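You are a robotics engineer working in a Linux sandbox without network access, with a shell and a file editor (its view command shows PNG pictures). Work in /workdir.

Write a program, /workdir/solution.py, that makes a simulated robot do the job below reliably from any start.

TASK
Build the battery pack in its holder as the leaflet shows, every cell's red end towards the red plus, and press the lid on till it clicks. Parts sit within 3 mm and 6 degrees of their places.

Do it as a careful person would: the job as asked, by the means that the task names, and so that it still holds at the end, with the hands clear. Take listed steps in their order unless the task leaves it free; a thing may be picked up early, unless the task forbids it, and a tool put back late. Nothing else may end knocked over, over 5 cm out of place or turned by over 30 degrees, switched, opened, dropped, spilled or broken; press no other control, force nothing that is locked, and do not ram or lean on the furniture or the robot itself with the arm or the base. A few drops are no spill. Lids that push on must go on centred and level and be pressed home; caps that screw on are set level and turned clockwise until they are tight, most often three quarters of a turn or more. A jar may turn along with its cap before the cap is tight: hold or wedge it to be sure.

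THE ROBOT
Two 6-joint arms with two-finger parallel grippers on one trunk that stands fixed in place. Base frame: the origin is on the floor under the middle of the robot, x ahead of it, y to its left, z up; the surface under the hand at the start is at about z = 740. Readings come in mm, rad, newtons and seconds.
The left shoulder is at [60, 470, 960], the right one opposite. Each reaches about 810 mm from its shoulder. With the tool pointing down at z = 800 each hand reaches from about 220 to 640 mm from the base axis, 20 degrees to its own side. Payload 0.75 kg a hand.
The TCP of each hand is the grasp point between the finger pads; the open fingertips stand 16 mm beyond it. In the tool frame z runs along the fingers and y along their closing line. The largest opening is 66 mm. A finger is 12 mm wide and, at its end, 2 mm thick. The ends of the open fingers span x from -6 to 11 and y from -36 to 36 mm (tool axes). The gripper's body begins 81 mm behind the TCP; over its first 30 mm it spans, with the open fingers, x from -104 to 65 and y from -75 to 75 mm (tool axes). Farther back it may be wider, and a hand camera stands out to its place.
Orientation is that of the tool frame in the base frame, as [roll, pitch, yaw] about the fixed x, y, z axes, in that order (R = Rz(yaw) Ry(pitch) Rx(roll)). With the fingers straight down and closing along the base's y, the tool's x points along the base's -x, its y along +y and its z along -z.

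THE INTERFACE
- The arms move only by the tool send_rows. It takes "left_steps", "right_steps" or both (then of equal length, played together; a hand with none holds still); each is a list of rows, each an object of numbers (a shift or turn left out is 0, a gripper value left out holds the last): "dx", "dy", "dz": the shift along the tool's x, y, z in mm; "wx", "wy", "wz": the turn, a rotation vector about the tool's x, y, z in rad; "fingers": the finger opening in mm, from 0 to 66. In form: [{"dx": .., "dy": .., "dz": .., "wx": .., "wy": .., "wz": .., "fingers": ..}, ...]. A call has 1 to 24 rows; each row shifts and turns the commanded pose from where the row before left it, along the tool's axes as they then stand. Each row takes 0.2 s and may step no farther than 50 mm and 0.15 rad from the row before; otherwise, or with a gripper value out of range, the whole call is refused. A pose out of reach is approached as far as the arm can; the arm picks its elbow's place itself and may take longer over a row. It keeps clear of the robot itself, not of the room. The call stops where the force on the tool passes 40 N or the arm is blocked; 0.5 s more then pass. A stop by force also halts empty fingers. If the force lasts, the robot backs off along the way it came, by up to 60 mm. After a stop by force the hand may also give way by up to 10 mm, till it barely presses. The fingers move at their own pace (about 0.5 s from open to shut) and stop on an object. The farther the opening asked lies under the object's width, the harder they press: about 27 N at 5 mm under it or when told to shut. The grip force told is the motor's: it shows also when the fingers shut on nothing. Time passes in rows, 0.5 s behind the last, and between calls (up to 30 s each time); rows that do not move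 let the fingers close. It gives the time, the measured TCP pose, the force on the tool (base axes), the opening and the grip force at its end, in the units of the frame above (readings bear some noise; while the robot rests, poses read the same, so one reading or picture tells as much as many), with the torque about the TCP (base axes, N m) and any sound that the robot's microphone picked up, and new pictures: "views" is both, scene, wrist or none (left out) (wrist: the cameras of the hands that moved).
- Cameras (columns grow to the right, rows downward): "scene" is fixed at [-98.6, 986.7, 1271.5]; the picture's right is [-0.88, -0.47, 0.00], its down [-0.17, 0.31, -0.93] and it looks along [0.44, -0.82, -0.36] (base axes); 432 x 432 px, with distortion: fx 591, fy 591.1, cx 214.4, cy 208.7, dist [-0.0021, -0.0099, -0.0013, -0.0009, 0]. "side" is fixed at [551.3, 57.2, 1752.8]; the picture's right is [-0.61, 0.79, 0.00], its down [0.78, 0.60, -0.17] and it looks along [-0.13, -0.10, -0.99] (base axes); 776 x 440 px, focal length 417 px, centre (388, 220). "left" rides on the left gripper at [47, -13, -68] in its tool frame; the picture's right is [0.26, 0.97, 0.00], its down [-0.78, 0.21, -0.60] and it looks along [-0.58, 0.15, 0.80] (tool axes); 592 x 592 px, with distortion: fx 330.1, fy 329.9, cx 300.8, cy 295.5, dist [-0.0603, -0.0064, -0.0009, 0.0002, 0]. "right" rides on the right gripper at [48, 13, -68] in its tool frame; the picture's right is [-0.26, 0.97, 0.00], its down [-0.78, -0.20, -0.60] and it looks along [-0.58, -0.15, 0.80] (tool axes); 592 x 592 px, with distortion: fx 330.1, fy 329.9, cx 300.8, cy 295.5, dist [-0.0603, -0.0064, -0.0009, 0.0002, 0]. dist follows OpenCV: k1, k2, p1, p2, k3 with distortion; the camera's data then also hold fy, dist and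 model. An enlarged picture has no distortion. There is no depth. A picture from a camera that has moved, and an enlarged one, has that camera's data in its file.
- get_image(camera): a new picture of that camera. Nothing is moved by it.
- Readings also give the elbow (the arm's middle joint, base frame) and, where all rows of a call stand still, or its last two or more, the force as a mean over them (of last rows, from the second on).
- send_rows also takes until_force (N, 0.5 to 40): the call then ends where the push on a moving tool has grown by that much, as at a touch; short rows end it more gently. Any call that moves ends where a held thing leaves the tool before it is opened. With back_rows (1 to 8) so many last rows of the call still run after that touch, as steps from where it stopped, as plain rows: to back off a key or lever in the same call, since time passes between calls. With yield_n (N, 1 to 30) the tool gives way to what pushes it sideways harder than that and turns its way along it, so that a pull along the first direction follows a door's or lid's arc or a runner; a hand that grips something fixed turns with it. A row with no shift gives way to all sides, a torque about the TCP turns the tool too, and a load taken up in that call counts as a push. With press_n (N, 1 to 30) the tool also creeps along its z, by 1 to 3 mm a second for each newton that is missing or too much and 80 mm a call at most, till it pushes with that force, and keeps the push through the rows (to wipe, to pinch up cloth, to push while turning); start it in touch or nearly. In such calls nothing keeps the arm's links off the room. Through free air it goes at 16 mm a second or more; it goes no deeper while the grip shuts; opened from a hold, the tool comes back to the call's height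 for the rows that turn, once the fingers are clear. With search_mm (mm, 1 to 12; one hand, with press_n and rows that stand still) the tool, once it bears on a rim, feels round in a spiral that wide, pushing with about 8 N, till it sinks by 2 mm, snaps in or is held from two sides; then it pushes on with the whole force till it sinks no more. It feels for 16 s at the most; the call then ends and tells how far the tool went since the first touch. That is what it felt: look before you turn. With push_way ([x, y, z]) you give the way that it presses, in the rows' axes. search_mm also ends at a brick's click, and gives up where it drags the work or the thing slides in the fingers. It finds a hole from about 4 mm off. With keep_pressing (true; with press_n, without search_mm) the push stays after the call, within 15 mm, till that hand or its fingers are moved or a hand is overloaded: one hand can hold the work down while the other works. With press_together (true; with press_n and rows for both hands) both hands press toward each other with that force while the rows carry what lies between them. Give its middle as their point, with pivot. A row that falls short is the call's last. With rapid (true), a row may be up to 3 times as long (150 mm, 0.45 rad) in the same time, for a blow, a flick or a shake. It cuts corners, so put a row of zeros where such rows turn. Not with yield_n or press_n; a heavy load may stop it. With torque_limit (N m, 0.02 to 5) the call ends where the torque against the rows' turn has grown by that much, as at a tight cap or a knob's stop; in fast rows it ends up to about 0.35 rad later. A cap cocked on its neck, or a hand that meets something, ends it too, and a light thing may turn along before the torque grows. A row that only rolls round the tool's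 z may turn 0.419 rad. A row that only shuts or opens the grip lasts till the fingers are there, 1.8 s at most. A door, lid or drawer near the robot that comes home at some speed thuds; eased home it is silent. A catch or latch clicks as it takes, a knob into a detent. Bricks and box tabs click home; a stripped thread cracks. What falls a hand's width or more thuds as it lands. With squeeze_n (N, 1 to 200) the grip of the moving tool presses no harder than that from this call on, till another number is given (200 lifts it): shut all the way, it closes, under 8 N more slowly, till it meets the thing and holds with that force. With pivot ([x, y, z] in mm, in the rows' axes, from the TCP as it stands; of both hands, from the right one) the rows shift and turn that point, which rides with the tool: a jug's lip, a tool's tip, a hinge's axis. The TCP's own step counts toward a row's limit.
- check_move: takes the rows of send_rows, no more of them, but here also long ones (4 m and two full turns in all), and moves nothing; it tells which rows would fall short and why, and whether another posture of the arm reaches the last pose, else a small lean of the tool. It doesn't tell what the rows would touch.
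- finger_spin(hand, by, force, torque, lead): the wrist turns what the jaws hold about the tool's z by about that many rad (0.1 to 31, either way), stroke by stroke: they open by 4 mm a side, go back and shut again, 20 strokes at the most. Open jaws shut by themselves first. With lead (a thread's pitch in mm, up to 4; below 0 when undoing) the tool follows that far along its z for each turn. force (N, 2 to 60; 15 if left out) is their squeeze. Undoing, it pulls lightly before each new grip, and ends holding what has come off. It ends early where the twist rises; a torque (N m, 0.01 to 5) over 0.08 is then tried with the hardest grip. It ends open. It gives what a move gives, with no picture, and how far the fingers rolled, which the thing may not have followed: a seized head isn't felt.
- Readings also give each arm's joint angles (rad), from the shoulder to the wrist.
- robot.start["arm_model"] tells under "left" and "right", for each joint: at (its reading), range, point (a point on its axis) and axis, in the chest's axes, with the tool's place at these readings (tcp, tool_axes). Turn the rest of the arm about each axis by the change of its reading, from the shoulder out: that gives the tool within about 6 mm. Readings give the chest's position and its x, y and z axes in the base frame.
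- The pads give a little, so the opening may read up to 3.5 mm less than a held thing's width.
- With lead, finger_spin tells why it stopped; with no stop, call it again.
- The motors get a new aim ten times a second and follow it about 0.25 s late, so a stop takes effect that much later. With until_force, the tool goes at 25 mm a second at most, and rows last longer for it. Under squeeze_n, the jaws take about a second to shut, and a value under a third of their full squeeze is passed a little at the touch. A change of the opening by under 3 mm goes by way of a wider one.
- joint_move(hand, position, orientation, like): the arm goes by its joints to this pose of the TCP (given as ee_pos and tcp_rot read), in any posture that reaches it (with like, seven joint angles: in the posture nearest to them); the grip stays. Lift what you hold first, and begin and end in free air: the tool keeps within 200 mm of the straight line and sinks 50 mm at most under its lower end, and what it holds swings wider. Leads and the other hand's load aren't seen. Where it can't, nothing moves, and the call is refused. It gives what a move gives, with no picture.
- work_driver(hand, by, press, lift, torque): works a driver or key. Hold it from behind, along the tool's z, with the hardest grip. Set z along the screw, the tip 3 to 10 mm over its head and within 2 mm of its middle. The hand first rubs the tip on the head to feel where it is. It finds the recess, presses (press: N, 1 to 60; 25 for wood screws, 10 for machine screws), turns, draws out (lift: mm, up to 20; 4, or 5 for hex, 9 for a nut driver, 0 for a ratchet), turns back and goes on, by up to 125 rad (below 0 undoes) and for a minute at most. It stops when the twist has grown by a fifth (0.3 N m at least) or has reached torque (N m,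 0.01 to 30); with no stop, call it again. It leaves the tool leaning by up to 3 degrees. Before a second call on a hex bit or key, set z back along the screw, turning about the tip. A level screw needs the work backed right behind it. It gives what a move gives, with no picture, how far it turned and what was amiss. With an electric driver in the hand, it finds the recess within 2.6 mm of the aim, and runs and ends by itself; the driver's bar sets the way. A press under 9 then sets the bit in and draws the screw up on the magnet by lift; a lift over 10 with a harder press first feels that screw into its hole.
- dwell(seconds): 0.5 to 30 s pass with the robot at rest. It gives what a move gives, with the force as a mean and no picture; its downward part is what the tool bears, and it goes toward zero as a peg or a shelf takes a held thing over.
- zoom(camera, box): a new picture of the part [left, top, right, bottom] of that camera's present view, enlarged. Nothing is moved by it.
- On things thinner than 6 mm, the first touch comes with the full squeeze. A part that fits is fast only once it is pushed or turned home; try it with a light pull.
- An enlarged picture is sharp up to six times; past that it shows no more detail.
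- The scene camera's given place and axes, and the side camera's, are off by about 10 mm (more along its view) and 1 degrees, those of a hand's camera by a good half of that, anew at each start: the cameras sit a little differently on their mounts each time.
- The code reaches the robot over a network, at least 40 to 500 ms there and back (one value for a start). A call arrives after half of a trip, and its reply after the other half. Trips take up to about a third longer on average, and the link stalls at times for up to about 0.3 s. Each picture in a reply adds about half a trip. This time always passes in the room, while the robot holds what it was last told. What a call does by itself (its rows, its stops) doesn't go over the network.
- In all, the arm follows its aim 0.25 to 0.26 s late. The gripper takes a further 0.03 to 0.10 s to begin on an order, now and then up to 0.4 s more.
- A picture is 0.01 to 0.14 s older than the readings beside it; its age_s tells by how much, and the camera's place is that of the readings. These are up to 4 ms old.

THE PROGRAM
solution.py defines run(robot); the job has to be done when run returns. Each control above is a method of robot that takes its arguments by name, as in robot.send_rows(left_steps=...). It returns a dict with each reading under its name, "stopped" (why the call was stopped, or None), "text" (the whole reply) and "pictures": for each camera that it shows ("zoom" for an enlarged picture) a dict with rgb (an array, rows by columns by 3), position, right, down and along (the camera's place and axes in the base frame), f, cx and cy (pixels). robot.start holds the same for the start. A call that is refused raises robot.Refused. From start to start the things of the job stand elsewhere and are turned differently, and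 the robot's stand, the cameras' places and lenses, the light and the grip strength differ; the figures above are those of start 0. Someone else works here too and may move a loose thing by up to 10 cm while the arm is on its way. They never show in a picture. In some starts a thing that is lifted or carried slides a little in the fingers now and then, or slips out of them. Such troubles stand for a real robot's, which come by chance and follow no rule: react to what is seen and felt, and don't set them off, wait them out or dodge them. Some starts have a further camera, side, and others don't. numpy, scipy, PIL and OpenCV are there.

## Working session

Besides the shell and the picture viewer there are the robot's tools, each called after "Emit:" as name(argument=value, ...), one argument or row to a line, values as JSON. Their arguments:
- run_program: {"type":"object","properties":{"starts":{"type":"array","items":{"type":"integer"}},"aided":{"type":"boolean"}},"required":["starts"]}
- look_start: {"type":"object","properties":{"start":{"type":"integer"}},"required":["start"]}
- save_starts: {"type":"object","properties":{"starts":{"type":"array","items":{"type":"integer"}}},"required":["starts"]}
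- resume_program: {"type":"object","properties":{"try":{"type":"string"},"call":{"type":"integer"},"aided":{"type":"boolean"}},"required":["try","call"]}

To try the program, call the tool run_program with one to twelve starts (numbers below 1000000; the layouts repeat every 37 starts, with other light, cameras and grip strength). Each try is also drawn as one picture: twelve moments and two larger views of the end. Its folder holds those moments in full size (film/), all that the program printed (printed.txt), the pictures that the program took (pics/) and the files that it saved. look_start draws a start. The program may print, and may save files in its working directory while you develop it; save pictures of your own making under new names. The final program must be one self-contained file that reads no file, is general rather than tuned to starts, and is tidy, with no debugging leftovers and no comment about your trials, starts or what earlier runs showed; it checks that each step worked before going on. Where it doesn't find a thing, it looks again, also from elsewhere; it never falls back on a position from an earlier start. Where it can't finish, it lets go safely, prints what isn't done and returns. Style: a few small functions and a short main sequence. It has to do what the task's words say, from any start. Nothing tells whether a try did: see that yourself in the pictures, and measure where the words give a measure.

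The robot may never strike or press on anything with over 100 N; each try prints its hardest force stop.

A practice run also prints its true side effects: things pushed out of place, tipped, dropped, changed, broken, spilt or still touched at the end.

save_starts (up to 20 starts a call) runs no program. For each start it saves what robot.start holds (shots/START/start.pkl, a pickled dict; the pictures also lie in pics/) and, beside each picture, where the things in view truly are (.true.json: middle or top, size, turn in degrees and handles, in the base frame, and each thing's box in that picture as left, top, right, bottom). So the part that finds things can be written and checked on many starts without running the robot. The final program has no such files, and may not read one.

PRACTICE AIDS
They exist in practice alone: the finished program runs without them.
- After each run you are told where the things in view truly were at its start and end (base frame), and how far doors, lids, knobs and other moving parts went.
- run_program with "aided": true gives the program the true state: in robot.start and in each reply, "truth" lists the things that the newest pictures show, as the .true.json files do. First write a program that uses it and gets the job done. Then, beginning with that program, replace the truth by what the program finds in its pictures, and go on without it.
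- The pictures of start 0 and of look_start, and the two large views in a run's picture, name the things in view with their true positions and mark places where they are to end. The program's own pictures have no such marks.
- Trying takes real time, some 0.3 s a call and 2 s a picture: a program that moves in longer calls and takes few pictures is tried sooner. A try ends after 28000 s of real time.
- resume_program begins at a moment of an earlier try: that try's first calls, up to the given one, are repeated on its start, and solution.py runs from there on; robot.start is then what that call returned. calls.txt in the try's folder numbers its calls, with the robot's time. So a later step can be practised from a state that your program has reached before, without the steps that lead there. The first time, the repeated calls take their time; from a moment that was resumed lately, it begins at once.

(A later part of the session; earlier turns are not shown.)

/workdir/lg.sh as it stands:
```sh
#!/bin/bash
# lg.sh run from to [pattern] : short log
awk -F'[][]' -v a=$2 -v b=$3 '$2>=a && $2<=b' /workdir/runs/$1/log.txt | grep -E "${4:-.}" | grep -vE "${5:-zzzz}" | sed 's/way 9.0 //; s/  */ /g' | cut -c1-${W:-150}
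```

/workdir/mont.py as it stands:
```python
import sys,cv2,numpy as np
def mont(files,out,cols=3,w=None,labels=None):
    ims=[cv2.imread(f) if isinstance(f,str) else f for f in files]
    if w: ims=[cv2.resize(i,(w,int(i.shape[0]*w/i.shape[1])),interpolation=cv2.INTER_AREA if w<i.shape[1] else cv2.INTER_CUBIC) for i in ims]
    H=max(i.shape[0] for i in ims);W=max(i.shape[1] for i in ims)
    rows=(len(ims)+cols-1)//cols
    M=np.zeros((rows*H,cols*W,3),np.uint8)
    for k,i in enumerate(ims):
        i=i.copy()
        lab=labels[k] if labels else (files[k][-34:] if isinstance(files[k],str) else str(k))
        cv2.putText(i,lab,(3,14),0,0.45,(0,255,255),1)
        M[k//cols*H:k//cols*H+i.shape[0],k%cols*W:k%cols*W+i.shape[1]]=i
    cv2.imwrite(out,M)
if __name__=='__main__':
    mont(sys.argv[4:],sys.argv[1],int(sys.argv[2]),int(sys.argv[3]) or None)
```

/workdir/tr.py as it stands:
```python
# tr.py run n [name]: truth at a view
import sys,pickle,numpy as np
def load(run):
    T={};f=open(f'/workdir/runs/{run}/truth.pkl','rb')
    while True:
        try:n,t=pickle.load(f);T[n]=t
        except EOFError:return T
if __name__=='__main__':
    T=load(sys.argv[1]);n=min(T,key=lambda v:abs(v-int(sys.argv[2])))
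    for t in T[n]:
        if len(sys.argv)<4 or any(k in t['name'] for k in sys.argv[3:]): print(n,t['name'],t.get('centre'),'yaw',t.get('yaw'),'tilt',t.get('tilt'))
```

```bash
cd /workdir; python st.py 031 330; W=150 ./lg.sh 031_start184 60 347 'PLAN|SETBACK|down|above|easiest|grasp|reach|rest|table|LOST|stop|TRUE shell|TRUE holder' | head -70
```

```text
start154  [104]shelL:+ [147]platL:+ [184]platL:+ [219]platL:+ [251]platL>:t [281]platR:+ [323]boarL:+ [364]connL:S [380]connL:a+ [431]cutoL:+ [466]cellR>:t [499]cellL:+ [540]cellR>:t [574]cellL:+ [616]cellR:+ [660]cellR>:t [692]cellL:+ [732]cellR:+ [770]cellR:+ [806]cellR>:t [837]cellL:+ [878]cellR:+ [919]cellR:a+ [966]INSP [974]lidL:HL 
start158  [257]shelL:+ [387]platL:a+ [525]platL:+ [654]platL:+ [785]platL>:t [908]platR:+ [1038]boarL:+ [1166]connL:+ [1300]cutoL:+ [1428]cellR:+ [1560]cellR:+ [1692]cellR:+ [1822]cellR:+ [1949]cellR:+ [2081]cellR:+ [2211]cellR:+ [2343]cellR:a+ [2490]cellR:+ [2531]INSPS*4 !<run_path>.Trouble: a lid could not be put in
start159  [103]shelR:+ [146]platL:+ [184]platL:+ [220]platL>:t [251]platR:+ [293]platL>:t [327]platR:+ [366]boarL:+ [406]connL>:t [439]connR:+ [476]cutoL>:t [508]cutoR:+ [545]cellR:+ [584]cellR:+ [620]cellR:+ [657]cellR:+ [693]cellR:+ [728]cellR:+ [763]cellR:+ [802]cellR:+ [838]cellR:+ [877]INSP [885]lidL:HL [907]lidL:HL [930]lidL:+xx+(s
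start162  [103]shelL:+ [146]platL:+ [182]platL:+ [220]platL:+ [261]platL:+ [300]boarL:+ [339]connL:+ [378]cutoL:+ [410]cellL:+ [453]cellR>:FLS [483]cellL:+ [524]cellR>:t [559]cellL:+ [599]cellR>:t [637]cellL:+ [677]cellR>:t [711]cellL:x+ [763]cellR>:t [800]cellL:+ [841]cellR>:t [879]cellL:+ [919]cellR>:t [954]cellL:+ [997]cellR>:t [1033]
start165  [106]shelL:xx+ [168]platL:+ [205]platL:+ [241]platL:+ [279]platL>:t [311]platR:+ [351]boarL:+ [392]connL:a+ [440]cutoL:+ [476]cellL:+ [512]cellR:+ [552]cellR:+ [587]cellR:+ [621]cellR:+ [660]cellR:+ [701]cellR>:t [731]cellL:+ [769]cellR:+ [809]cellR:+ [847]INSP [855]lidL:ax+(snap)
start167  [106]shelL:x+ [154]platL:+ [191]platL:a+ [240]platL:+ [273]platL>:t [304]platR:a+ [351]boarL:+ [396]connL:aa+ [456]cutoL:a*5+ [551]cellR:a+ [601]cellR:ax+ [669]cellR:+ [705]cellR:+ [742]cellR:+ [780]cellR:+ [816]cellR:+ [856]cellR:+ [894]cellR:+ [932]INSP [945]lidL:HLS [955]lidL:HL [971]lidL>:t [1002]lidR:LS [1014]lidR:aax+(sna
start169  [107]shelL:ax+ [162]platL:+ [196]platL:+ [234]platL:+ [274]platL>:t [306]platR:+ [346]boarL:+ [383]connL:ax+ [438]cutoL:+ [471]cellR:+ [512]cellR:+ [548]cellR:+ [586]cellR>:t [619]cellL:+ [657]cellR:+ [696]cellR:a+ [745]cellR>:t [777]cellL:+ [818]cellR:a+ [865]cellR:+ [901]INSP [909]lidL:+(snap)
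start174  [260]shelL:+ [389]platL:+ [520]platL:+ [650]platL:+ [779]platL>:t [906]platR:a+ [1051]boarL:+ [1183]connL:+ [1316]cutoL>:t [1442]cutoR:+ [1572]cellR:+ [1704]cellR:FLS [1823]cellR:a+ [1964]cellR:+ [2096]cellR:a+ [2240]cellR:+ [2371]cellR:+ [2506]cellR:xa+? [2677]cellR:+ [2809]cellR:a+ [2857]INSPLL [2987]cellL:+S*4 !<run_path>.Tr
start176  [103]shelR:+ [141]platL:+ [184]platL:+ [222]platL>:t [253]platR:aa+ [319]platL>:t [351]platR:+ [391]boarL:+ [436]connR:+ [476]cutoL>:t [508]cutoR:a+ [554]cellR:+ [593]cellR:a+ [641]cellR:+ [679]cellR:+ [715]cellR:x+ [766]cellR:+ [803]cellR:+ [838]cellR:+ [874]cellR:+ [910]INSP [918]lidL:HLS [931]lidL:HLS [943]lidL:HLS [955]lidL
start177  [106]shelL:+ [145]platL:+ [179]platL:+ [214]platL:+ [248]platL>:t [277]platR:+ [316]boarL:+ [353]connL>:t [383]connR:+ [421]cutoL>:t [451]cutoR:+ [490]cellR:a+ [537]cellR:x+ [586]cellR:+ [621]cellR:+ [660]cellR:+ [699]cellR:+ [736]cellR>:t [768]cellL:+ [807]cellR:+ [850]cellR:FLS [875]cellL:LLS [886]cellL:LLS [897]cellR:+ [935]
start179  [151]shelL:+ [192]platL:+ [227]platL:+ [263]platL:+ [298]platL>:t [329]platR:+ [369]boarL:x+ [416]connL:+ [450]cutoL:+ [492]cellR:+ [533]cellR:+ [573]cellR:a+ [622]cellR:+ [664]cellR:+ [701]cellR:+ [737]cellR>:t [770]cellL:+ [810]cellR:+ [847]cellR:+ [885]INSP [898]lidL:+(snap)
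start184  [107]shelL:x*4axxxt [237]shelL:x*8 !<run_path>.Trouble: there is no place for the shell
[107] PLAN shell 2.86 left at (293.2 8.9 739.9 | 0.2 -0.4 -93.1) grip (-8.8 -10.3 20.9 | 4.3 20.9 -178.5) direct True
[120] reach [-0.08 -0.58 -0.12]
[121] grasp shell 24.4 (-6.7 -11.1 21.1 | 0.0 20.9 180.0) was (-6.7 -9.4 21.1 | 4.2 20.9 -178.7)
[125] easiest 0.39 (454.5 37.7 747.9 | 0.0 0.0 -90.5)
[135] above [ 0.38 0.35 2.39 -0.66 0.18 0.04]
[136] down 6.1 [ 1.34 0.76 -1.02 0.14 -0.44 -0.15]
[147] above [ 0.26 -0.1 2.1 -0.3 0.32 0.33]
[148] down 6.1 [ 0.01 0.44 -0.07 -0.17 0.05 0.09]
[162] above [ 0.35 -0.06 1.97 0.09 -0.34 0.14]
[163] down 6.1 [ 1.13 1.5 0.16 0.12 -0.44 -0.06]
[174] above [-0.06 -0.42 1.79 0.13 -0.17 -0.03]
[175] down 6.1 [ 0.92 0.7 0.63 0.28 -0.29 -0.08]
[185] above [-1.32 -1.48 0.43 0.18 -0.38 -0.21]
[194] above [ 0.32 -0.03 1.68 0.33 0.06 0.08]
[195] down 6.1 [ 1.6 1.21 0.43 0.67 -0.37 0.28]
[206] above [ 0.48 -0.08 1.46 -0.49 0.21 0.01]
[207] down 6.1 [ 0.83 2.08 1.01 -0.02 -0.25 -0.17]
[219] above [ 0.01 -0.44 1.3 0.14 -0.24 -0.27]
[220] down 6.1 [ 1.2 1.08 0.65 0.29 -0.42 -0.2 ]
[222] easiest 4.03 (294.4 25.0 740.0 | 0.0 0.0 -100.0)
[231] table [ 1.53 1.06 1.2 0.25 0.11 -0.13]
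[237] PLAN shell 3.51 left at (296.5 22.9 740.4 | -0.3 0.3 -100.6) grip (-23.2 -11.1 17.6 | 0.0 42.0 180.0) direct True
[247] reach [-0.06 -0.6 -0.47]
[248] grasp shell 24.0 (-21.2 -11.1 17.4 | 0.0 41.9 180.0) was (-21.2 -10.8 17.4 | -0.3 41.9 -179.9)
[252] easiest 0.63 (454.6 37.6 747.9 | 0.0 0.0 -90.5)
[264] above [-0.26 0.1 1.71 0.3 -0.3 -0.21]
[265] down 6.1 [ 0.73 0.52 -0.03 0.31 -0.53 -0.19]
[275] above [-0.05 0.29 1.83 0.08 -0.12 -0.1 ]
[276] down 6.1 [ 0.88 0.81 0.33 0.21 -0.41 -0.13]
[285] above [-0.33 0.78 0.37 0.15 -0.03 -0.03]
[286] down 6.1 [ 0.41 1.76 0.21 0.31 -0.39 0.04]
[297] above [ 0.16 -0.12 1.8 0.28 -0.15 0.06]
[298] down 6.1 [ 0.83 0.45 0.17 0.34 -0.33 0.12]
[310] above [-0.99 0.07 0.55 0.29 0.12 0. ]
[311] down 6.1 [ 1.65 1.98 0.28 0.3 -0.29 0.27]
[322] above [-0.25 0.37 2.01 0.21 -0.25 -0.24]
[323] down 6.1 [ 0.99 1.29 0.32 0.28 -0.6 -0.19]
[333] above [ 0.53 0.12 1.63 0.13 -0.06 0.05]
[334] down 6.1 [ 0.95 1.82 1.04 0.01 -0.51 0.47]
[344] above [-0.3 -0.21 1.12 -0.03 -0.11 0.31]
[345] down 6.1 [ 1.28 1.88 0.92 0.09 -0.29 0.55]
[347] easiest inf (344.6 -75.0 740.0 | 0.0 0.0 0.0)
[347] easiest inf (344.6 -75.0 740.0 | 0.0 0.0 0.0)
```

```bash
cd /workdir && for s in 158 174; do echo == $s; W=150 ./lg.sh 031_start$s 0 130 'lid' | head -14; done; echo == 176;  W=150 ./lg.sh 031_start176 0 1100 'lid|shifted' | head -40
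```

```text
== 158
[76] NOT lid 0.46/90 way 0.1 (310.2 13.0 737.9 | 0.4 -0.7 -96.8) 
[76] NOT lid 0.27/49 way 0.3 (546.7 24.3 740.0 | -0.0 -0.0 -86.5) 
[76] NOT lid 0.13/48 way 0.2 (341.8 184.4 739.9 | -0.0 0.0 62.6) 
[80] NOT lid 0.23/82 way 0.1 (395.8 227.2 739.8 | 0.1 -0.0 84.5) 
[80] NOT lid 0.15/33 way 0.0 (628.7 213.6 740.1 | 0.0 0.0 0.7) 
[80] NOT lid 0.08/33 way 0.4 (551.3 34.4 739.9 | -0.0 0.2 -81.4) 
[83] NOT lid 0.46/36 way 0.0 (118.0 309.5 740.1 | -0.1 -0.1 90.7) 
[83] NOT lid 0.17/34 way 0.2 (303.0 48.3 740.0 | 0.1 -0.0 65.2) 
[83] NOT lid 0.11/46 way 0.0 (162.8 188.9 740.0 | 0.1 0.0 113.1) 
[86] NOT lid 0.88/86 way 0.8 (631.3 201.1 741.7 | -0.2 0.4 11.9) 
[86] NOT lid 0.25/48 way 0.4 (414.1 248.8 740.2 | -0.0 -0.0 90.8) 
[86] NOT lid 0.10/59 way 0.1 (741.6 171.4 740.1 | 0.0 -0.0 -63.4) 
[89] NOT lid 0.94/50 way 0.8 (631.4 201.7 740.8 | 0.2 0.0 11.9) 
[89] NOT lid 0.14/66 way -0.0 (707.8 21.2 739.5 | 0.0 -0.4 -151.5) 
== 174
[75] NOT lid 0.59/77 way 0.3 (306.2 137.5 738.7 | 0.1 0.7 97.1) 
[75] NOT lid 0.16/71 way 0.1 (246.3 -5.4 739.7 | -0.2 0.1 -133.5) 
[79] NOT lid 0.95/44 way 0.0 (657.0 167.5 740.1 | -0.0 -0.1 -6.4) 
[79] NOT lid 0.36/84 way 0.4 (462.9 311.6 739.9 | 0.1 0.2 95.7) 
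[79] NOT lid 0.10/23 way 0.0 (442.9 468.3 740.0 | -0.0 -0.0 62.7) 
[82] NOT lid 0.20/89 way 0.1 (283.3 230.5 740.8 | 0.5 -0.1 -82.5) 
[82] NOT lid 0.17/59 way 0.2 (279.5 91.8 740.0 | 0.1 0.0 78.1) 
[82] NOT lid 0.06/47 way 0.4 (142.6 364.8 740.0 | 0.0 0.1 75.8) 
[85] NOT lid 0.93/81 way 0.8 (656.8 168.2 742.5 | 0.2 -0.6 173.5) 
[85] NOT lid 0.10/44 way 0.2 (451.3 262.8 740.1 | -0.1 -0.1 -90.8) 
[85] NOT lid 0.04/60 way 0.3 (738.2 399.1 740.0 | 0.0 -0.0 -14.3) 
[88] NOT lid 0.92/56 way 0.7 (657.2 166.1 741.8 | 0.2 -0.4 173.7) 
[88] NOT lid 0.25/58 way 0.1 (463.8 251.2 739.9 | 0.1 0.2 89.9) 
[88] NOT lid 0.17/39 way 0.6 (781.0 -5.2 740.0 | -0.0 -0.1 99.3) 
== 176
[77] NOT lid 0.42/88 way 0.1 (293.0 -109.8 739.8 | 0.0 -0.0 -89.8) 
[77] NOT lid 0.15/34 way 0.2 (389.6 186.2 739.9 | 0.0 -0.0 76.0) 
[77] NOT lid 0.15/49 way 0.1 (223.8 -64.9 740.0 | 0.0 -0.0 24.2) 
[81] see lid 0.91/54 way 0.7 (691.2 194.6 739.9 | -0.2 0.0 -161.0) 
[81] NOT lid 0.27/88 way 0.0 (414.4 162.7 739.5 | -0.4 -0.2 91.3) 
[81] NOT lid 0.12/38 way 0.1 (638.1 140.2 740.0 | -0.0 0.0 -102.6) 
[103] lid True False (691.3 194.5 740.0 | -0.2 0.0 -161.0) 
[148] shifted 0.71 0.99
[659] shifted 0.41 0.55
[918] PLAN lid inf left at (693.1 195.0 740.0 | -0.1 0.1 -160.8) grip (-59.9 0.0 35.8 | 0.0 -49.0 0.0) direct True
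[924] NOT lid 0.50/44 (692.2 196.4 740.2 | 0.1 0.0 -160.8) [ 0.35 -1.62 0.23 0.26 -0.07 0.06]
[924] LOST lid (693.1 195.0 740.0 | -0.1 0.1 -160.8)
[924] SETBACK the lid is no longer where it was
[931] see lid 0.83/96 way 0.8 (692.2 196.8 741.3 | -0.5 -0.4 -160.8) 
[931] NOT lid 0.38/78 way 0.2 (425.6 234.3 741.9 | 1.2 -0.2 92.1) 
[931] NOT lid 0.17/63 way 0.3 (772.2 41.7 739.6 | 0.0 0.0 89.1) 
[931] PLAN lid inf left at (692.2 196.6 740.5 | -0.3 -0.2 -160.8) grip (-59.9 0.0 35.8 | 0.0 -49.0 0.0) direct True
[936] NOT lid 0.47/49 (691.6 196.9 740.4 | -0.1 -0.3 -161.1) [ 0.46 -0.43 -0.19 0.22 -0.07 -0.28]
[936] LOST lid (692.2 196.6 740.5 | -0.3 -0.2 -160.8)
[936] SETBACK the lid is no longer where it was
[943] see lid 0.82/94 way 0.8 (692.3 196.3 741.1 | -0.5 -0.4 -160.9) 
[943] NOT lid 0.38/76 way 0.1 (430.6 132.1 742.4 | 1.8 -0.5 92.0) 
[943] NOT lid 0.28/95 way 0.2 (653.8 116.6 740.7 | -0.1 0.3 -70.9) 
[943] PLAN lid inf left at (692.4 196.3 740.1 | -0.0 -0.2 -160.9) grip (-59.9 0.0 35.8 | 0.0 -49.0 0.0) direct True
[948] NOT lid 0.49/48 (692.2 196.5 740.4 | 0.2 -0.2 -161.1) [ 0.17 -0.25 0.23 0.17 0.01 -0.19]
[948] LOST lid (692.4 196.3 740.1 | -0.0 -0.2 -160.9)
[948] SETBACK the lid is no longer where it was
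[955] see lid 0.83/96 way 0.8 (692.6 196.6 740.5 | -0.1 -0.4 -160.9) 
[955] NOT lid 0.38/80 way 0.1 (426.7 234.5 742.5 | 1.4 -0.3 92.0) 
[955] NOT lid 0.29/95 way 0.2 (654.1 117.0 741.1 | -0.2 0.6 -70.8) 
[955] PLAN lid inf left at (692.6 196.5 740.2 | -0.0 -0.2 -160.8) grip (-59.9 0.0 35.8 | 0.0 -49.0 0.0) direct True
[960] NOT lid 0.43/52 (692.1 196.7 740.0 | 0.2 -0.2 -161.1) [ 0.44 -0.27 -0.18 0.23 -0.01 -0.26]
[960] LOST lid (692.6 196.5 740.2 | -0.0 -0.2 -160.8)
[960] SETBACK the lid is no longer where it was
[967] see lid 0.83/94 way 0.8 (692.3 196.1 740.9 | -0.4 -0.4 -160.9) 
[967] NOT lid 0.43/61 way 0.0 (431.7 93.0 742.2 | -1.6 -0.2 -87.6) 
[967] NOT lid 0.28/94 way 0.2 (653.2 116.5 740.7 | -0.2 0.5 -71.0) 
[967] PLAN lid inf left at (692.3 196.0 740.4 | -0.2 -0.3 -160.9) grip (-59.9 0.0 35.8 | 0.0 -49.0 0.0) direct True
[972] NOT lid 0.46/50 (691.8 196.7 740.2 | 0.0 -0.3 -161.1) [ 0.23 -0.79 -0.23 0.22 0.02 -0.2 ]
[972] LOST lid (692.3 196.0 740.4 | -0.2 -0.3 -160.9)
```

```bash
cd /workdir && W=150 ./lg.sh 031_start184 100 347 'shell|holder|shifted' | cut -c1-140 | head -64; python show.py s=0.75 cols=3 lines=1 031_start184 111 125 128 131 252 259 
```

```text
[107] holder True False (454.4 37.9 739.9 | 0.0 0.0 -90.5) 
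[107] shell True False (293.2 8.9 739.9 | 0.2 -0.4 -93.1) 
[107] PLAN shell 2.86 left at (293.2 8.9 739.9 | 0.2 -0.4 -93.1) grip (-8.8 -10.3 20.9 | 4.3 20.9 -178.5) direct True
[113] shifted 0.12 0.46
[113] see shell 0.46/421 (294.2 1.5 741.0 | 0.5 -0.7 -97.9) [ 7.31 1.35 1.02 0.29 -0.33 -4.83]
[121] grasp shell 24.4 (-6.7 -11.1 21.1 | 0.0 20.9 180.0) was (-6.7 -9.4 21.1 | 4.2 20.9 -178.7)
[125] see shell 0.50/314 (294.8 -0.2 776.7 | 0.1 -0.1 -97.7) [0.82 0.45 1.2 4.23 0.13 0.2 ]
[128] see shell 0.52/314 (452.9 40.0 772.0 | -0.4 0.1 -90.5) [0.01 0.06 0.08 0.09 0.01 0.03]
[131] see shell 0.51/314 (455.0 37.3 763.9 | -0.0 -0.1 -90.2) [0. 0.02 0.03 0.02 0. 0.02]
[141] see shell 0.45/316 (454.6 38.6 763.5 | 0.1 1.5 -90.1) [-0.4 -0.01 0.46 0.26 1.34 0.31]
[153] see shell 0.49/316 (454.5 39.6 762.0 | 0.5 0.8 -90.6) [-0.05 0.05 -0. 0.29 0.53 0.1 ]
[168] see shell 0.51/319 (453.4 39.8 762.6 | 0.2 1.2 -90.9) [-0.07 -0. -0.12 0.07 0.9 -0.09]
[180] see shell 0.51/319 (453.7 37.5 761.8 | -0.4 0.7 -90.6) [-0.07 -0.04 -0.03 -0.12 0.56 -0.19]
[190] see shell 0.51/320 (457.0 37.1 767.6 | 0.4 -0.0 -90.5) [-0.05 -0.03 -0.04 -0.14 0.44 -0.2 ]
[200] see shell 0.51/321 (456.2 37.6 763.4 | -0.2 0.8 -90.7) [-0.08 -0.04 0.01 -0.22 0.69 -0.23]
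[212] see shell 0.50/322 (451.1 38.3 762.0 | -0.5 0.6 -90.6) [-0.06 -0.01 -0.04 -0.15 0.33 -0.14]
[225] see shell 0.49/324 (293.3 26.0 760.3 | -0.3 1.0 -100.3) [-0.06 -0.02 -0.12 -0.22 0.67 -0.18]
[237] see shell 0.42/448 (296.5 23.0 740.7 | -0.3 0.2 -100.6) [-0.26 0.43 0.74 -0.31 0.21 -0.58]
[237] PLAN shell 3.51 left at (296.5 22.9 740.4 | -0.3 0.3 -100.6) grip (-23.2 -11.1 17.6 | 0.0 42.0 180.0) direct True
[241] see shell 0.37/547 (296.3 22.7 740.4 | -0.4 0.3 -100.6) [ 0.19 -0.1 -0.01 -0.11 0.06 0. ]
[248] grasp shell 24.0 (-21.2 -11.1 17.4 | 0.0 41.9 180.0) was (-21.2 -10.8 17.4 | -0.3 41.9 -179.9)
[252] see shell 0.49/312 (296.6 22.2 773.0 | -0.3 0.2 -99.9) [ 0.68 -0.15 -0.18 0.08 -0.18 0.02]
[255] see shell 0.49/312 (456.5 36.9 774.8 | 0.1 -0.4 -90.6) [ 0.01 -0.02 0.05 0.05 -0.02 -0.02]
[258] see shell 0.52/312 (455.6 36.4 765.7 | 0.2 -0.3 -90.5) [-0.04 -0.01 0.05 0.01 -0.23 -0. ]
[270] see shell 0.51/314 (455.0 36.1 765.1 | 0.1 0.5 -90.6) [-0.1 -0.02 -0.13 -0. 0.58 -0.04]
[281] see shell 0.50/314 (454.9 38.9 764.4 | 0.1 0.7 -90.3) [-0.06 0.01 -0.11 -0.02 0.56 0.02]
[291] see shell 0.50/317 (453.3 35.6 764.6 | 0.1 0.5 -90.9) [-0.06 -0.01 -0.11 -0.03 0.57 -0.02]
[303] see shell 0.51/316 (454.9 35.5 765.5 | 0.1 0.3 -90.6) [-0.11 -0.01 -0.15 -0.03 0.55 0. ]
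[316] see shell 0.50/319 (455.9 40.3 764.9 | -0.3 0.5 -90.6) [-0.08 -0.01 -0.09 -0.03 0.41 -0.01]
[328] see shell 0.50/324 (454.0 36.4 763.0 | 0.1 1.0 -90.6) [-0.11 0.01 -0.15 -0.02 0.78 0.03]
[339] see shell 0.48/324 (451.6 36.7 763.7 | -0.0 0.2 -91.1) [-0.01 0. -0.02 0. 0.1 -0.01]
[347] holder True False (454.6 37.6 739.9 | 0.0 0.0 -90.5) 
[347] shell True False (455.9 36.2 775.6 | 0.1 -0.4 -89.9) 
```

View /workdir/tmp/m.png

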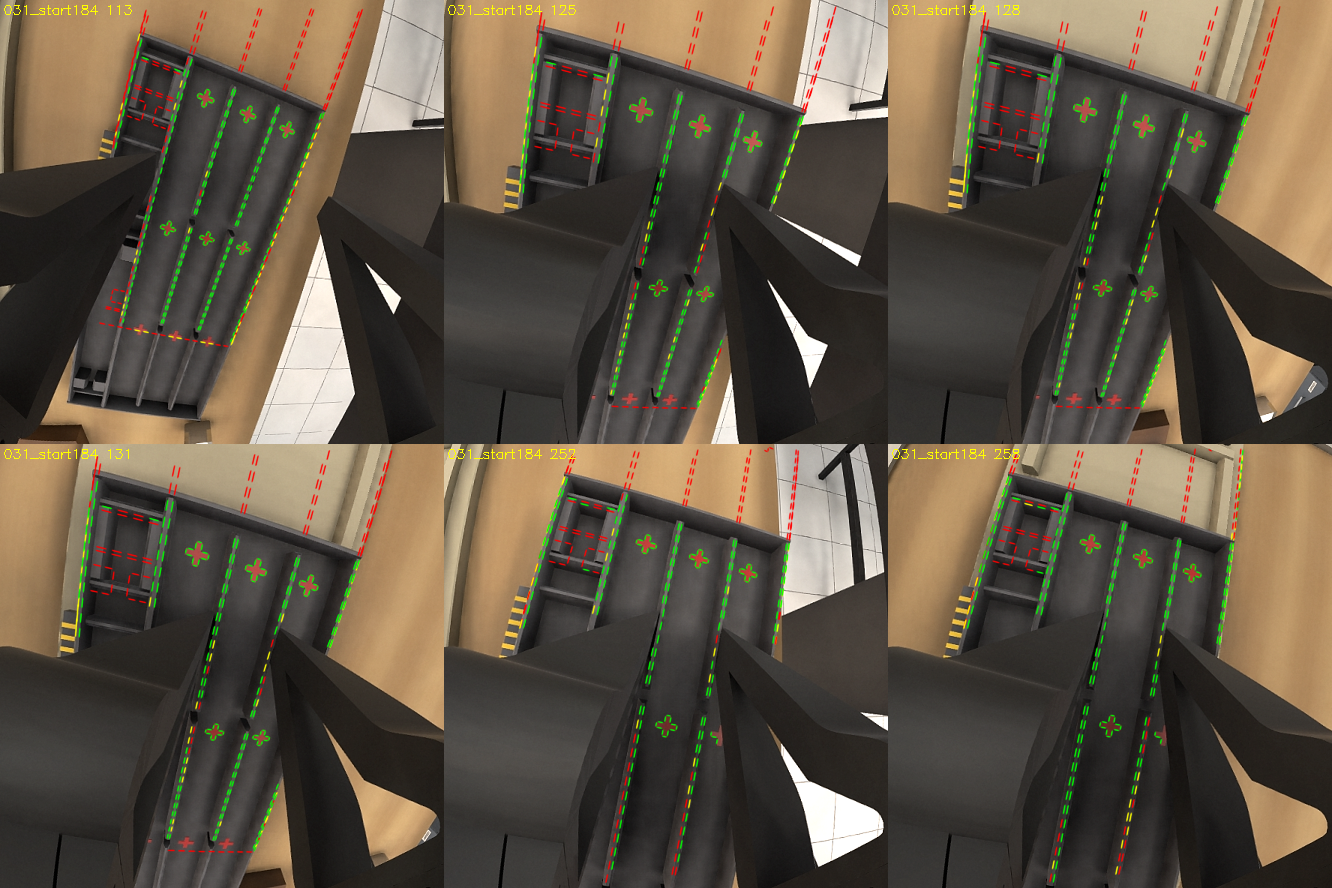

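```bash
cd /workdir && W=150 ./lg.sh 031_start184 60 114 'shell|view' | head -30; for n in 76 107 113 125; do python tr.py 031_start184 $n shell; done; cat show.py
```

```text
[62] view right tool (416.7 -71.2 843.4 | 141.0 -38.1 126.1) open 66.0
[66] view right tool (436.1 -35.5 930.6 | -179.8 14.9 -99.9) open 66.0
[70] view right tool (361.5 -18.6 836.4 | 140.1 -37.6 87.6) open 66.0
[75] view right tool (422.9 -56.0 882.8 | 148.8 12.7 -167.8) open 66.0
[78] view right tool (351.0 -58.3 958.2 | 162.7 -28.8 148.4) open 66.0
[78] see shell 0.65/303 way 1.0 (293.1 8.7 740.0 | 0.4 -0.6 -93.1) 
[78] NOT shell 0.19/144 way -0.3 (422.5 269.9 740.3 | -0.5 -0.3 -168.3) 
[78] NOT shell 0.08/165 way -1.0 (123.4 -79.0 740.5 | -0.0 0.1 -101.8) 
[82] view left tool (420.8 253.8 987.6 | 179.4 -14.9 100.0) open 66.0
[85] view left tool (272.1 255.0 980.1 | 179.6 -15.0 120.0) open 66.0
[88] view left tool (575.9 319.2 977.3 | -164.5 -15.2 -103.9) open 66.0
[91] view left tool (511.9 130.8 977.7 | -164.2 -14.4 -124.0) open 66.0
[94] view left tool (570.1 455.3 980.7 | 179.5 -15.5 -79.7) open 66.0
[97] view left tool (358.0 436.3 978.4 | 179.6 -15.9 -99.9) open 66.0
[100] view left tool (622.4 382.6 964.0 | -162.9 -29.5 -68.3) open 66.0
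[104] view right tool (442.0 -295.2 978.5 | 164.2 -14.5 164.1) open 66.0
[107] view right tool (355.0 -223.3 982.9 | -179.8 -14.7 179.7) open 66.0
[107] shell True False (293.2 8.9 739.9 | 0.2 -0.4 -93.1) 
[107] PLAN shell 2.86 left at (293.2 8.9 739.9 | 0.2 -0.4 -93.1) grip (-8.8 -10.3 20.9 | 4.3 20.9 -178.5) direct True
[113] view left tool (285.1 19.9 797.1 | 176.8 -21.0 -92.1) open 66.0
[113] see shell 0.46/421 (294.2 1.5 741.0 | 0.5 -0.7 -97.9) [ 7.31 1.35 1.02 0.29 -0.33 -4.83]
75 grey pack shell [298.0, 10.0, 746.0] yaw -93.0 tilt 0
107 grey pack shell [298.0, 10.0, 746.0] yaw -93.0 tilt 0
113 grey pack shell [307.0, 70.0, 746.0] yaw -97.0 tilt 0
125 grey pack shell [308.0, 68.0, 782.0] yaw -97.0 tilt 0
# show.py run n[:kind] ... -> overlays
import sys,pickle,glob,json,cv2,numpy as np
from mont import mont
def sights(run):
    S=[];f=open(f'/workdir/runs/{run}/sights.pkl','rb')
    while True:
        try:S.append(pickle.load(f))
        except EOFError:return S
def picfile(run,n,arm=None): return f'/workdir/runs/{run}/v{n}.png'
def overlay(run,S,n,kinds=None,s=2,gain=1.3,pad=30,lines=True,allof=False):
    G=[g for g in S if g['n']==n];im=cv2.imread(picfile(run,n))
    im=cv2.resize(np.clip(im*float(gain),0,255).astype('u1'),None,fx=s,fy=s,interpolation=cv2.INTER_CUBIC);B=[]
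    for g in G:
        if kinds and g['kind'] not in kinds: continue
        if not kinds and not g['ok'] and not allof: continue
        for x,y,a,b,w in np.array(g['lines'],float):
            p,q=[((np.array([x+e*a,y+e*b])+.5)*s-.5)*8 for e in(-.3,.3)];B.append(p/8)
            if lines: cv2.line(im,tuple(int(v) for v in p),tuple(int(v) for v in q),(0,255,0) if w>.5 else (0,255,255) if w>.2 else (0,0,255),1,cv2.LINE_AA,3)
    if kinds and B:
        lo=np.maximum(np.min(B,0)-pad*s,0).astype(int);hi=(np.max(B,0)+pad*s).astype(int);im=im[lo[1]:hi[1],lo[0]:hi[0]]
    return im
if __name__=='__main__':
    A=[];Lb=[];run=None;opt=dict(s=1.,gain=1.3,pad=30,cols=3,w=0,lines=1)
    for a in sys.argv[1:]:
        if '=' in a: k,v=a.split('=');opt[k]=float(v);continue
        if 'start' in a: run=a;S=sights(run);continue
        n,*k=a.split(':');n=min((int(f.split('/v')[-1][:-4]) for f in glob.glob(f'/workdir/runs/{run}/v*.png')),key=lambda v:abs(v-int(n)));a=':'.join([str(n)]+k);A.append(overlay(run,S,int(n),k,opt['s'],opt['gain'],opt['pad'],opt['lines'],True));Lb.append(run+' '+a)
    mont(A,'/workdir/tmp/m.png',min(len(A),int(opt['cols'])),int(opt['w']) or None,Lb)
```

```bash
cd /workdir && W=150 ./lg.sh 031_start167 945 1015 'lid|shifted|SETB|HOOK' | cut -c1-130| head -24;  python show.py s=0.75 cols=3 lines=1 031_start176 924 931 936 031_start167 951 1008 955 
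```

```text
[945] PLAN lid inf left at (681.5 235.8 740.2 | 0.2 0.1 87.6) grip (-59.9 0.0 35.8 | 0.0 -49.0 0.0) direct True
[945] HOOK -5.9 (681.5 235.8 740.2 | 0.2 0.1 87.6) (-2.6 -16.4 36.6 | 0.0 -49.0 -75.0) [ -0. -26. 23.65]
[949] NOT lid 0.49/47 (680.7 236.0 740.9 | -0.1 0.1 87.4) [ 0.13 0.89 0.72 -0.25 0.01 -0.2 ]
[949] LOST lid (681.5 235.8 740.2 | 0.2 0.1 87.6)
[949] SETBACK the lid is no longer where it was
[955] see lid 0.93/100 way 0.8 (681.9 236.3 741.0 | 0.2 -0.1 87.6) 
[955] NOT lid 0.06/68 way 0.6 (530.1 204.9 739.8 | 0.1 -0.1 119.0) 
[955] NOT lid 0.00/0 way 0.0 (912.4 134.4 739.7 | -0.0 0.0 12.9) 
[955] PLAN lid inf left at (681.8 236.3 740.6 | 0.2 -0.1 87.6) grip (-59.9 0.0 35.8 | 0.0 -49.0 0.0) direct True
[955] HOOK -5.9 (681.8 236.3 740.6 | 0.2 -0.1 87.6) (-2.6 -16.4 36.6 | 0.0 -49.0 -75.0) [ -0. -26. 23.65]
[959] see lid 0.57/42 (681.0 236.1 740.8 | 0.1 0.1 87.4) [-0.16 0.86 0.16 -0.14 0.11 -0.19]
[968] LOST lid (643.1 237.9 740.9 | 0.1 0.0 87.4)
[971] see lid 0.94/95 way 0.8 (647.4 239.1 740.8 | 0.2 0.0 87.0) 
[971] NOT lid 0.25/74 way 0.3 (503.2 207.4 742.5 | -0.1 -0.2 90.0) 
[971] NOT lid 0.08/73 way 0.0 (707.5 313.3 739.5 | -0.1 -0.2 -169.1) 
[971] PLAN lid 15.2 left at (647.4 239.1 740.5 | 0.2 0.0 87.0) grip (8.8 2.6 35.7 | -12.8 20.5 -4.6) direct False
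[975] see lid 0.86/140 (646.8 238.5 740.4 | -0.0 0.1 87.0) [-0.55 0.54 -0.14 -0.22 0.1 -0.02]
[985] grasp lid 14.0 (8.9 0.0 36.2 | 0.0 21.2 0.0) was (8.9 1.7 35.8 | -13.1 20.8 -4.2)
[989] see lid 0.63/77 (649.4 234.9 779.0 | -8.1 0.6 86.9) [-2.73 1.46 1.3 4.08 0.25 -0.6 ]
[993] shifted 0.68 0.84
[993] see lid 0.84/81 (295.0 73.8 754.8 | 1.5 0.2 -80.4) [ 1.8 0.88 -1.93 0.87 -0.1 0.02]
[1002] see lid 0.84/137 (292.2 77.3 740.7 | -0.4 -0.0 -80.1) [-0.41 0.22 0.76 -0.37 -0.04 -0.1 ]
[1002] PLAN lid 2.52 right at (292.3 77.3 740.6 | -0.5 -0.1 -80.1) grip (35.4 0.0 34.0 | 0.0 28.0 0.0) direct True
[1008] NOT lid 0.11/133 (293.2 76.2 741.0 | -0.6 -0.2 -79.7) [ 1.23 0.68 0.42 -0.1 -0.07 0.34]
```

```bash
cd /workdir && W=150 ./lg.sh 031_start177 850 935 'PLAN|SETB|LOST|grasp|easiest|TRUE cell|see cell .* way' | cut -c1-140 | head -50
```

```text
[850] see cell 0.93/16 (518.1 -8.3 760.1 | -0.4 0.5 -89.9) [-0.01 0.02 0.01 0.13 0. 0. ]
[850] see cell 0.86/22 (496.6 -77.4 760.3 | -0.9 0.1 -89.9) [-0.03 0.18 0.1 -0.1 -0.03 0.07]
[850] see cell 0.66/29 (496.2 -8.6 760.1 | -0.1 0.6 -89.9) [-0.23 -0.23 -0.27 0.61 0.09 0.01]
[850] see cell 0.72/21 (518.9 -77.9 760.2 | -0.6 0.2 -89.9) [-0.08 0.12 -0.03 0.36 0.13 0.06]
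[850] see cell 0.65/18 (495.8 60.8 760.3 | -1.2 0.7 -89.7) [ 0.1 0.05 -0.05 -0.13 0.04 0.01]
[850] see cell 0.95/10 (518.1 60.4 760.4 | -0.1 0.4 -89.8) [ 0.08 0.05 0.02 0.18 0. -0.01]
[850] see cell 0.97/10 (473.7 60.6 760.6 | -0.6 0.3 -89.5) [ 0.08 0.06 -0.02 0. 0.02 -0.02]
[850] see cell 0.93/18 (474.3 -8.8 760.6 | -0.7 0.1 -89.9) [ 0.28 0.46 0.02 -0. -0.02 -0.05]
[850] see cell 0.93/18 (474.3 -8.8 760.6 | -0.7 0.1 -89.9) [ 0.28 0.46 0.02 -0. -0.02 -0.05]
[850] PLAN cell 1.67 right at (401.2 -307.1 755.0 | 0.0 -0.0 -87.0) grip (5.2 0.0 12.3 | 0.0 7.0 0.0) direct True
[854] see cell 0.89/38 (401.7 -307.3 754.5 | 0.0 0.0 -86.8) [ 0.22 0.47 -0.45 0.01 0.01 0.21]
[864] grasp cell 17.2 (5.0 0.0 12.4 | 0.0 7.1 0.0) was (5.0 0.8 12.4 | 0.3 7.1 0.2)
[868] see cell 0.74/32 (401.7 -308.3 788.3 | 0.2 -0.2 -86.2) [ 0.62 -0.08 -0.02 0.03 0.17 -0.02]
[868] TRUE cell off [-0.82 -1.69 0.68] rel [-1.27 -0.17 1.54] tilt 7 mine 0.4 yaw -0.8
[868] easiest 1.36 (474.1 -77.8 767.4 | -0.7 0.1 -89.9)
[869] LOST cell (450.9 -227.3 795.0 | -1.4 -0.3 -87.4)
[869] SETBACK the cell is not in the hand
[875] see cell 0.74/20 way 1.0 (602.4 -282.9 748.5 | -0.0 0.0 -92.0) 
[875] PLAN cell inf left at (602.5 -283.0 748.3 | -0.0 -0.0 -92.3) grip (-25.9 0.0 13.0 | 0.0 -49.0 0.0) direct True
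[875] LOST lid (715.0 280.9 740.0 | -0.0 0.2 68.6)
[875] LOST cell (602.5 -283.0 748.3 | -0.0 -0.0 -92.3)
[875] SETBACK no cell was found within reach
[886] see cell 0.72/19 way 1.0 (601.4 -282.9 749.7 | -0.0 -0.0 -91.8) 
[886] PLAN cell inf left at (601.4 -282.9 749.9 | -0.0 -0.0 -91.9) grip (-25.9 0.0 13.0 | 0.0 -49.0 0.0) direct True
[886] LOST lid (714.6 281.5 740.3 | 0.4 0.4 68.7)
[886] LOST cell (601.4 -282.9 749.9 | -0.0 -0.0 -91.9)
[886] SETBACK no cell was found within reach
[897] see cell 0.72/19 way 1.0 (601.1 -282.6 750.2 | -0.0 0.0 -91.8) 
[897] PLAN cell 52.64 right at (601.1 -282.6 750.2 | -0.0 -0.0 -91.8) grip (12.7 -3.4 11.7 | -16.0 -0.0 180.0) direct True
[902] see cell 0.70/36 (601.5 -283.0 749.6 | 0.0 0.2 -91.9) [ 0.38 0.39 -0.65 0.01 0.19 -0.08]
[913] grasp cell 17.2 (11.5 0.0 12.5 | 0.0 -0.3 180.0) was (11.5 -3.9 11.9 | -16.2 -0.4 179.7)
[917] see cell 0.84/29 (601.0 -281.2 783.2 | 15.8 -0.0 -92.0) [-0.17 0.09 -0.12 -0.08 -0.15 0.12]
[917] TRUE cell off [-0.26 -1.95 0.21] rel [-0.86 -0.33 0.61] tilt 80 mine 15.9 yaw 0.1
[917] easiest 1.32 (474.0 -77.8 765.4 | -0.7 0.1 -89.9)
[920] see cell 0.75/9 (496.4 -77.9 761.0 | -0.9 -0.2 -89.8) [ 0.27 0.27 -0.05 0.09 0.18 0.14]
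[920] see cell 0.58/8 (495.9 -9.0 760.6 | -0.5 0.1 -89.9) [-0.01 -0.01 0.16 -0.01 0.04 -0. ]
[920] see cell 0.59/16 (518.5 -78.0 761.1 | -1.1 -0.5 -89.9) [-0.15 -0. 0.14 -0.09 -0.13 -0.02]
[920] see cell 0.39/9 (495.3 60.7 759.9 | -1.5 0.1 -89.7) [ 0. 0.03 -0.04 -0. -0.04 -0.01]
[920] see cell 0.68/6 (474.0 -8.9 760.9 | -0.9 -0.4 -90.0) [-0.05 0.16 -0.01 -0.04 0.05 -0.11]
[920] see cell 0.63/5 (517.7 60.4 759.9 | -0.3 -0.1 -89.8) [-0. 0.03 0.08 0.07 0.03 -0.01]
[920] see cell 0.81/9 (473.5 60.6 760.3 | -0.8 -0.1 -89.6) [-0.05 0.15 0.04 -0.09 0.15 -0.07]
[920] see cell 0.69/29 (473.0 -79.2 795.4 | -0.5 -0.4 -89.8) [-0.01 -0.05 -0.1 -0.05 0.04 0.09]
[920] TRUE cell off [-0.21 -2.01 -0.54] rel [-0.61 -0.86 0.46] tilt 96 mine 0.7 yaw -0.1
[923] see cell 0.82/8 (496.4 -77.9 761.2 | -0.7 -0.2 -89.8) [0.06 0.13 0.03 0.11 0.03 0.06]
[923] see cell 0.65/10 (495.9 -9.0 760.7 | -0.5 -0.0 -89.9) [-0.01 -0.04 0.09 -0.03 -0.02 0.01]
[923] see cell 0.57/15 (518.4 -77.9 761.3 | -0.9 -0.6 -90.0) [-0.12 -0.04 0.08 0.05 -0.08 -0.03]
[923] see cell 0.40/8 (495.5 60.7 760.0 | -1.4 0.1 -89.8) [-0. 0.06 0.01 0.03 0.01 -0.02]
[923] see cell 0.68/8 (474.1 -8.9 760.9 | -0.9 -0.5 -90.0) [-0.01 0.1 -0.02 -0.04 0.01 -0.04]
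[923] see cell 0.65/6 (517.7 60.3 760.0 | -0.3 -0.1 -89.8) [-0. 0.01 0.07 0.05 0.03 -0.01]
[923] see cell 0.90/8 (473.5 60.5 760.3 | -0.9 -0.0 -89.6) [-0.02 0.05 0.03 -0.07 0.09 -0.03]
```

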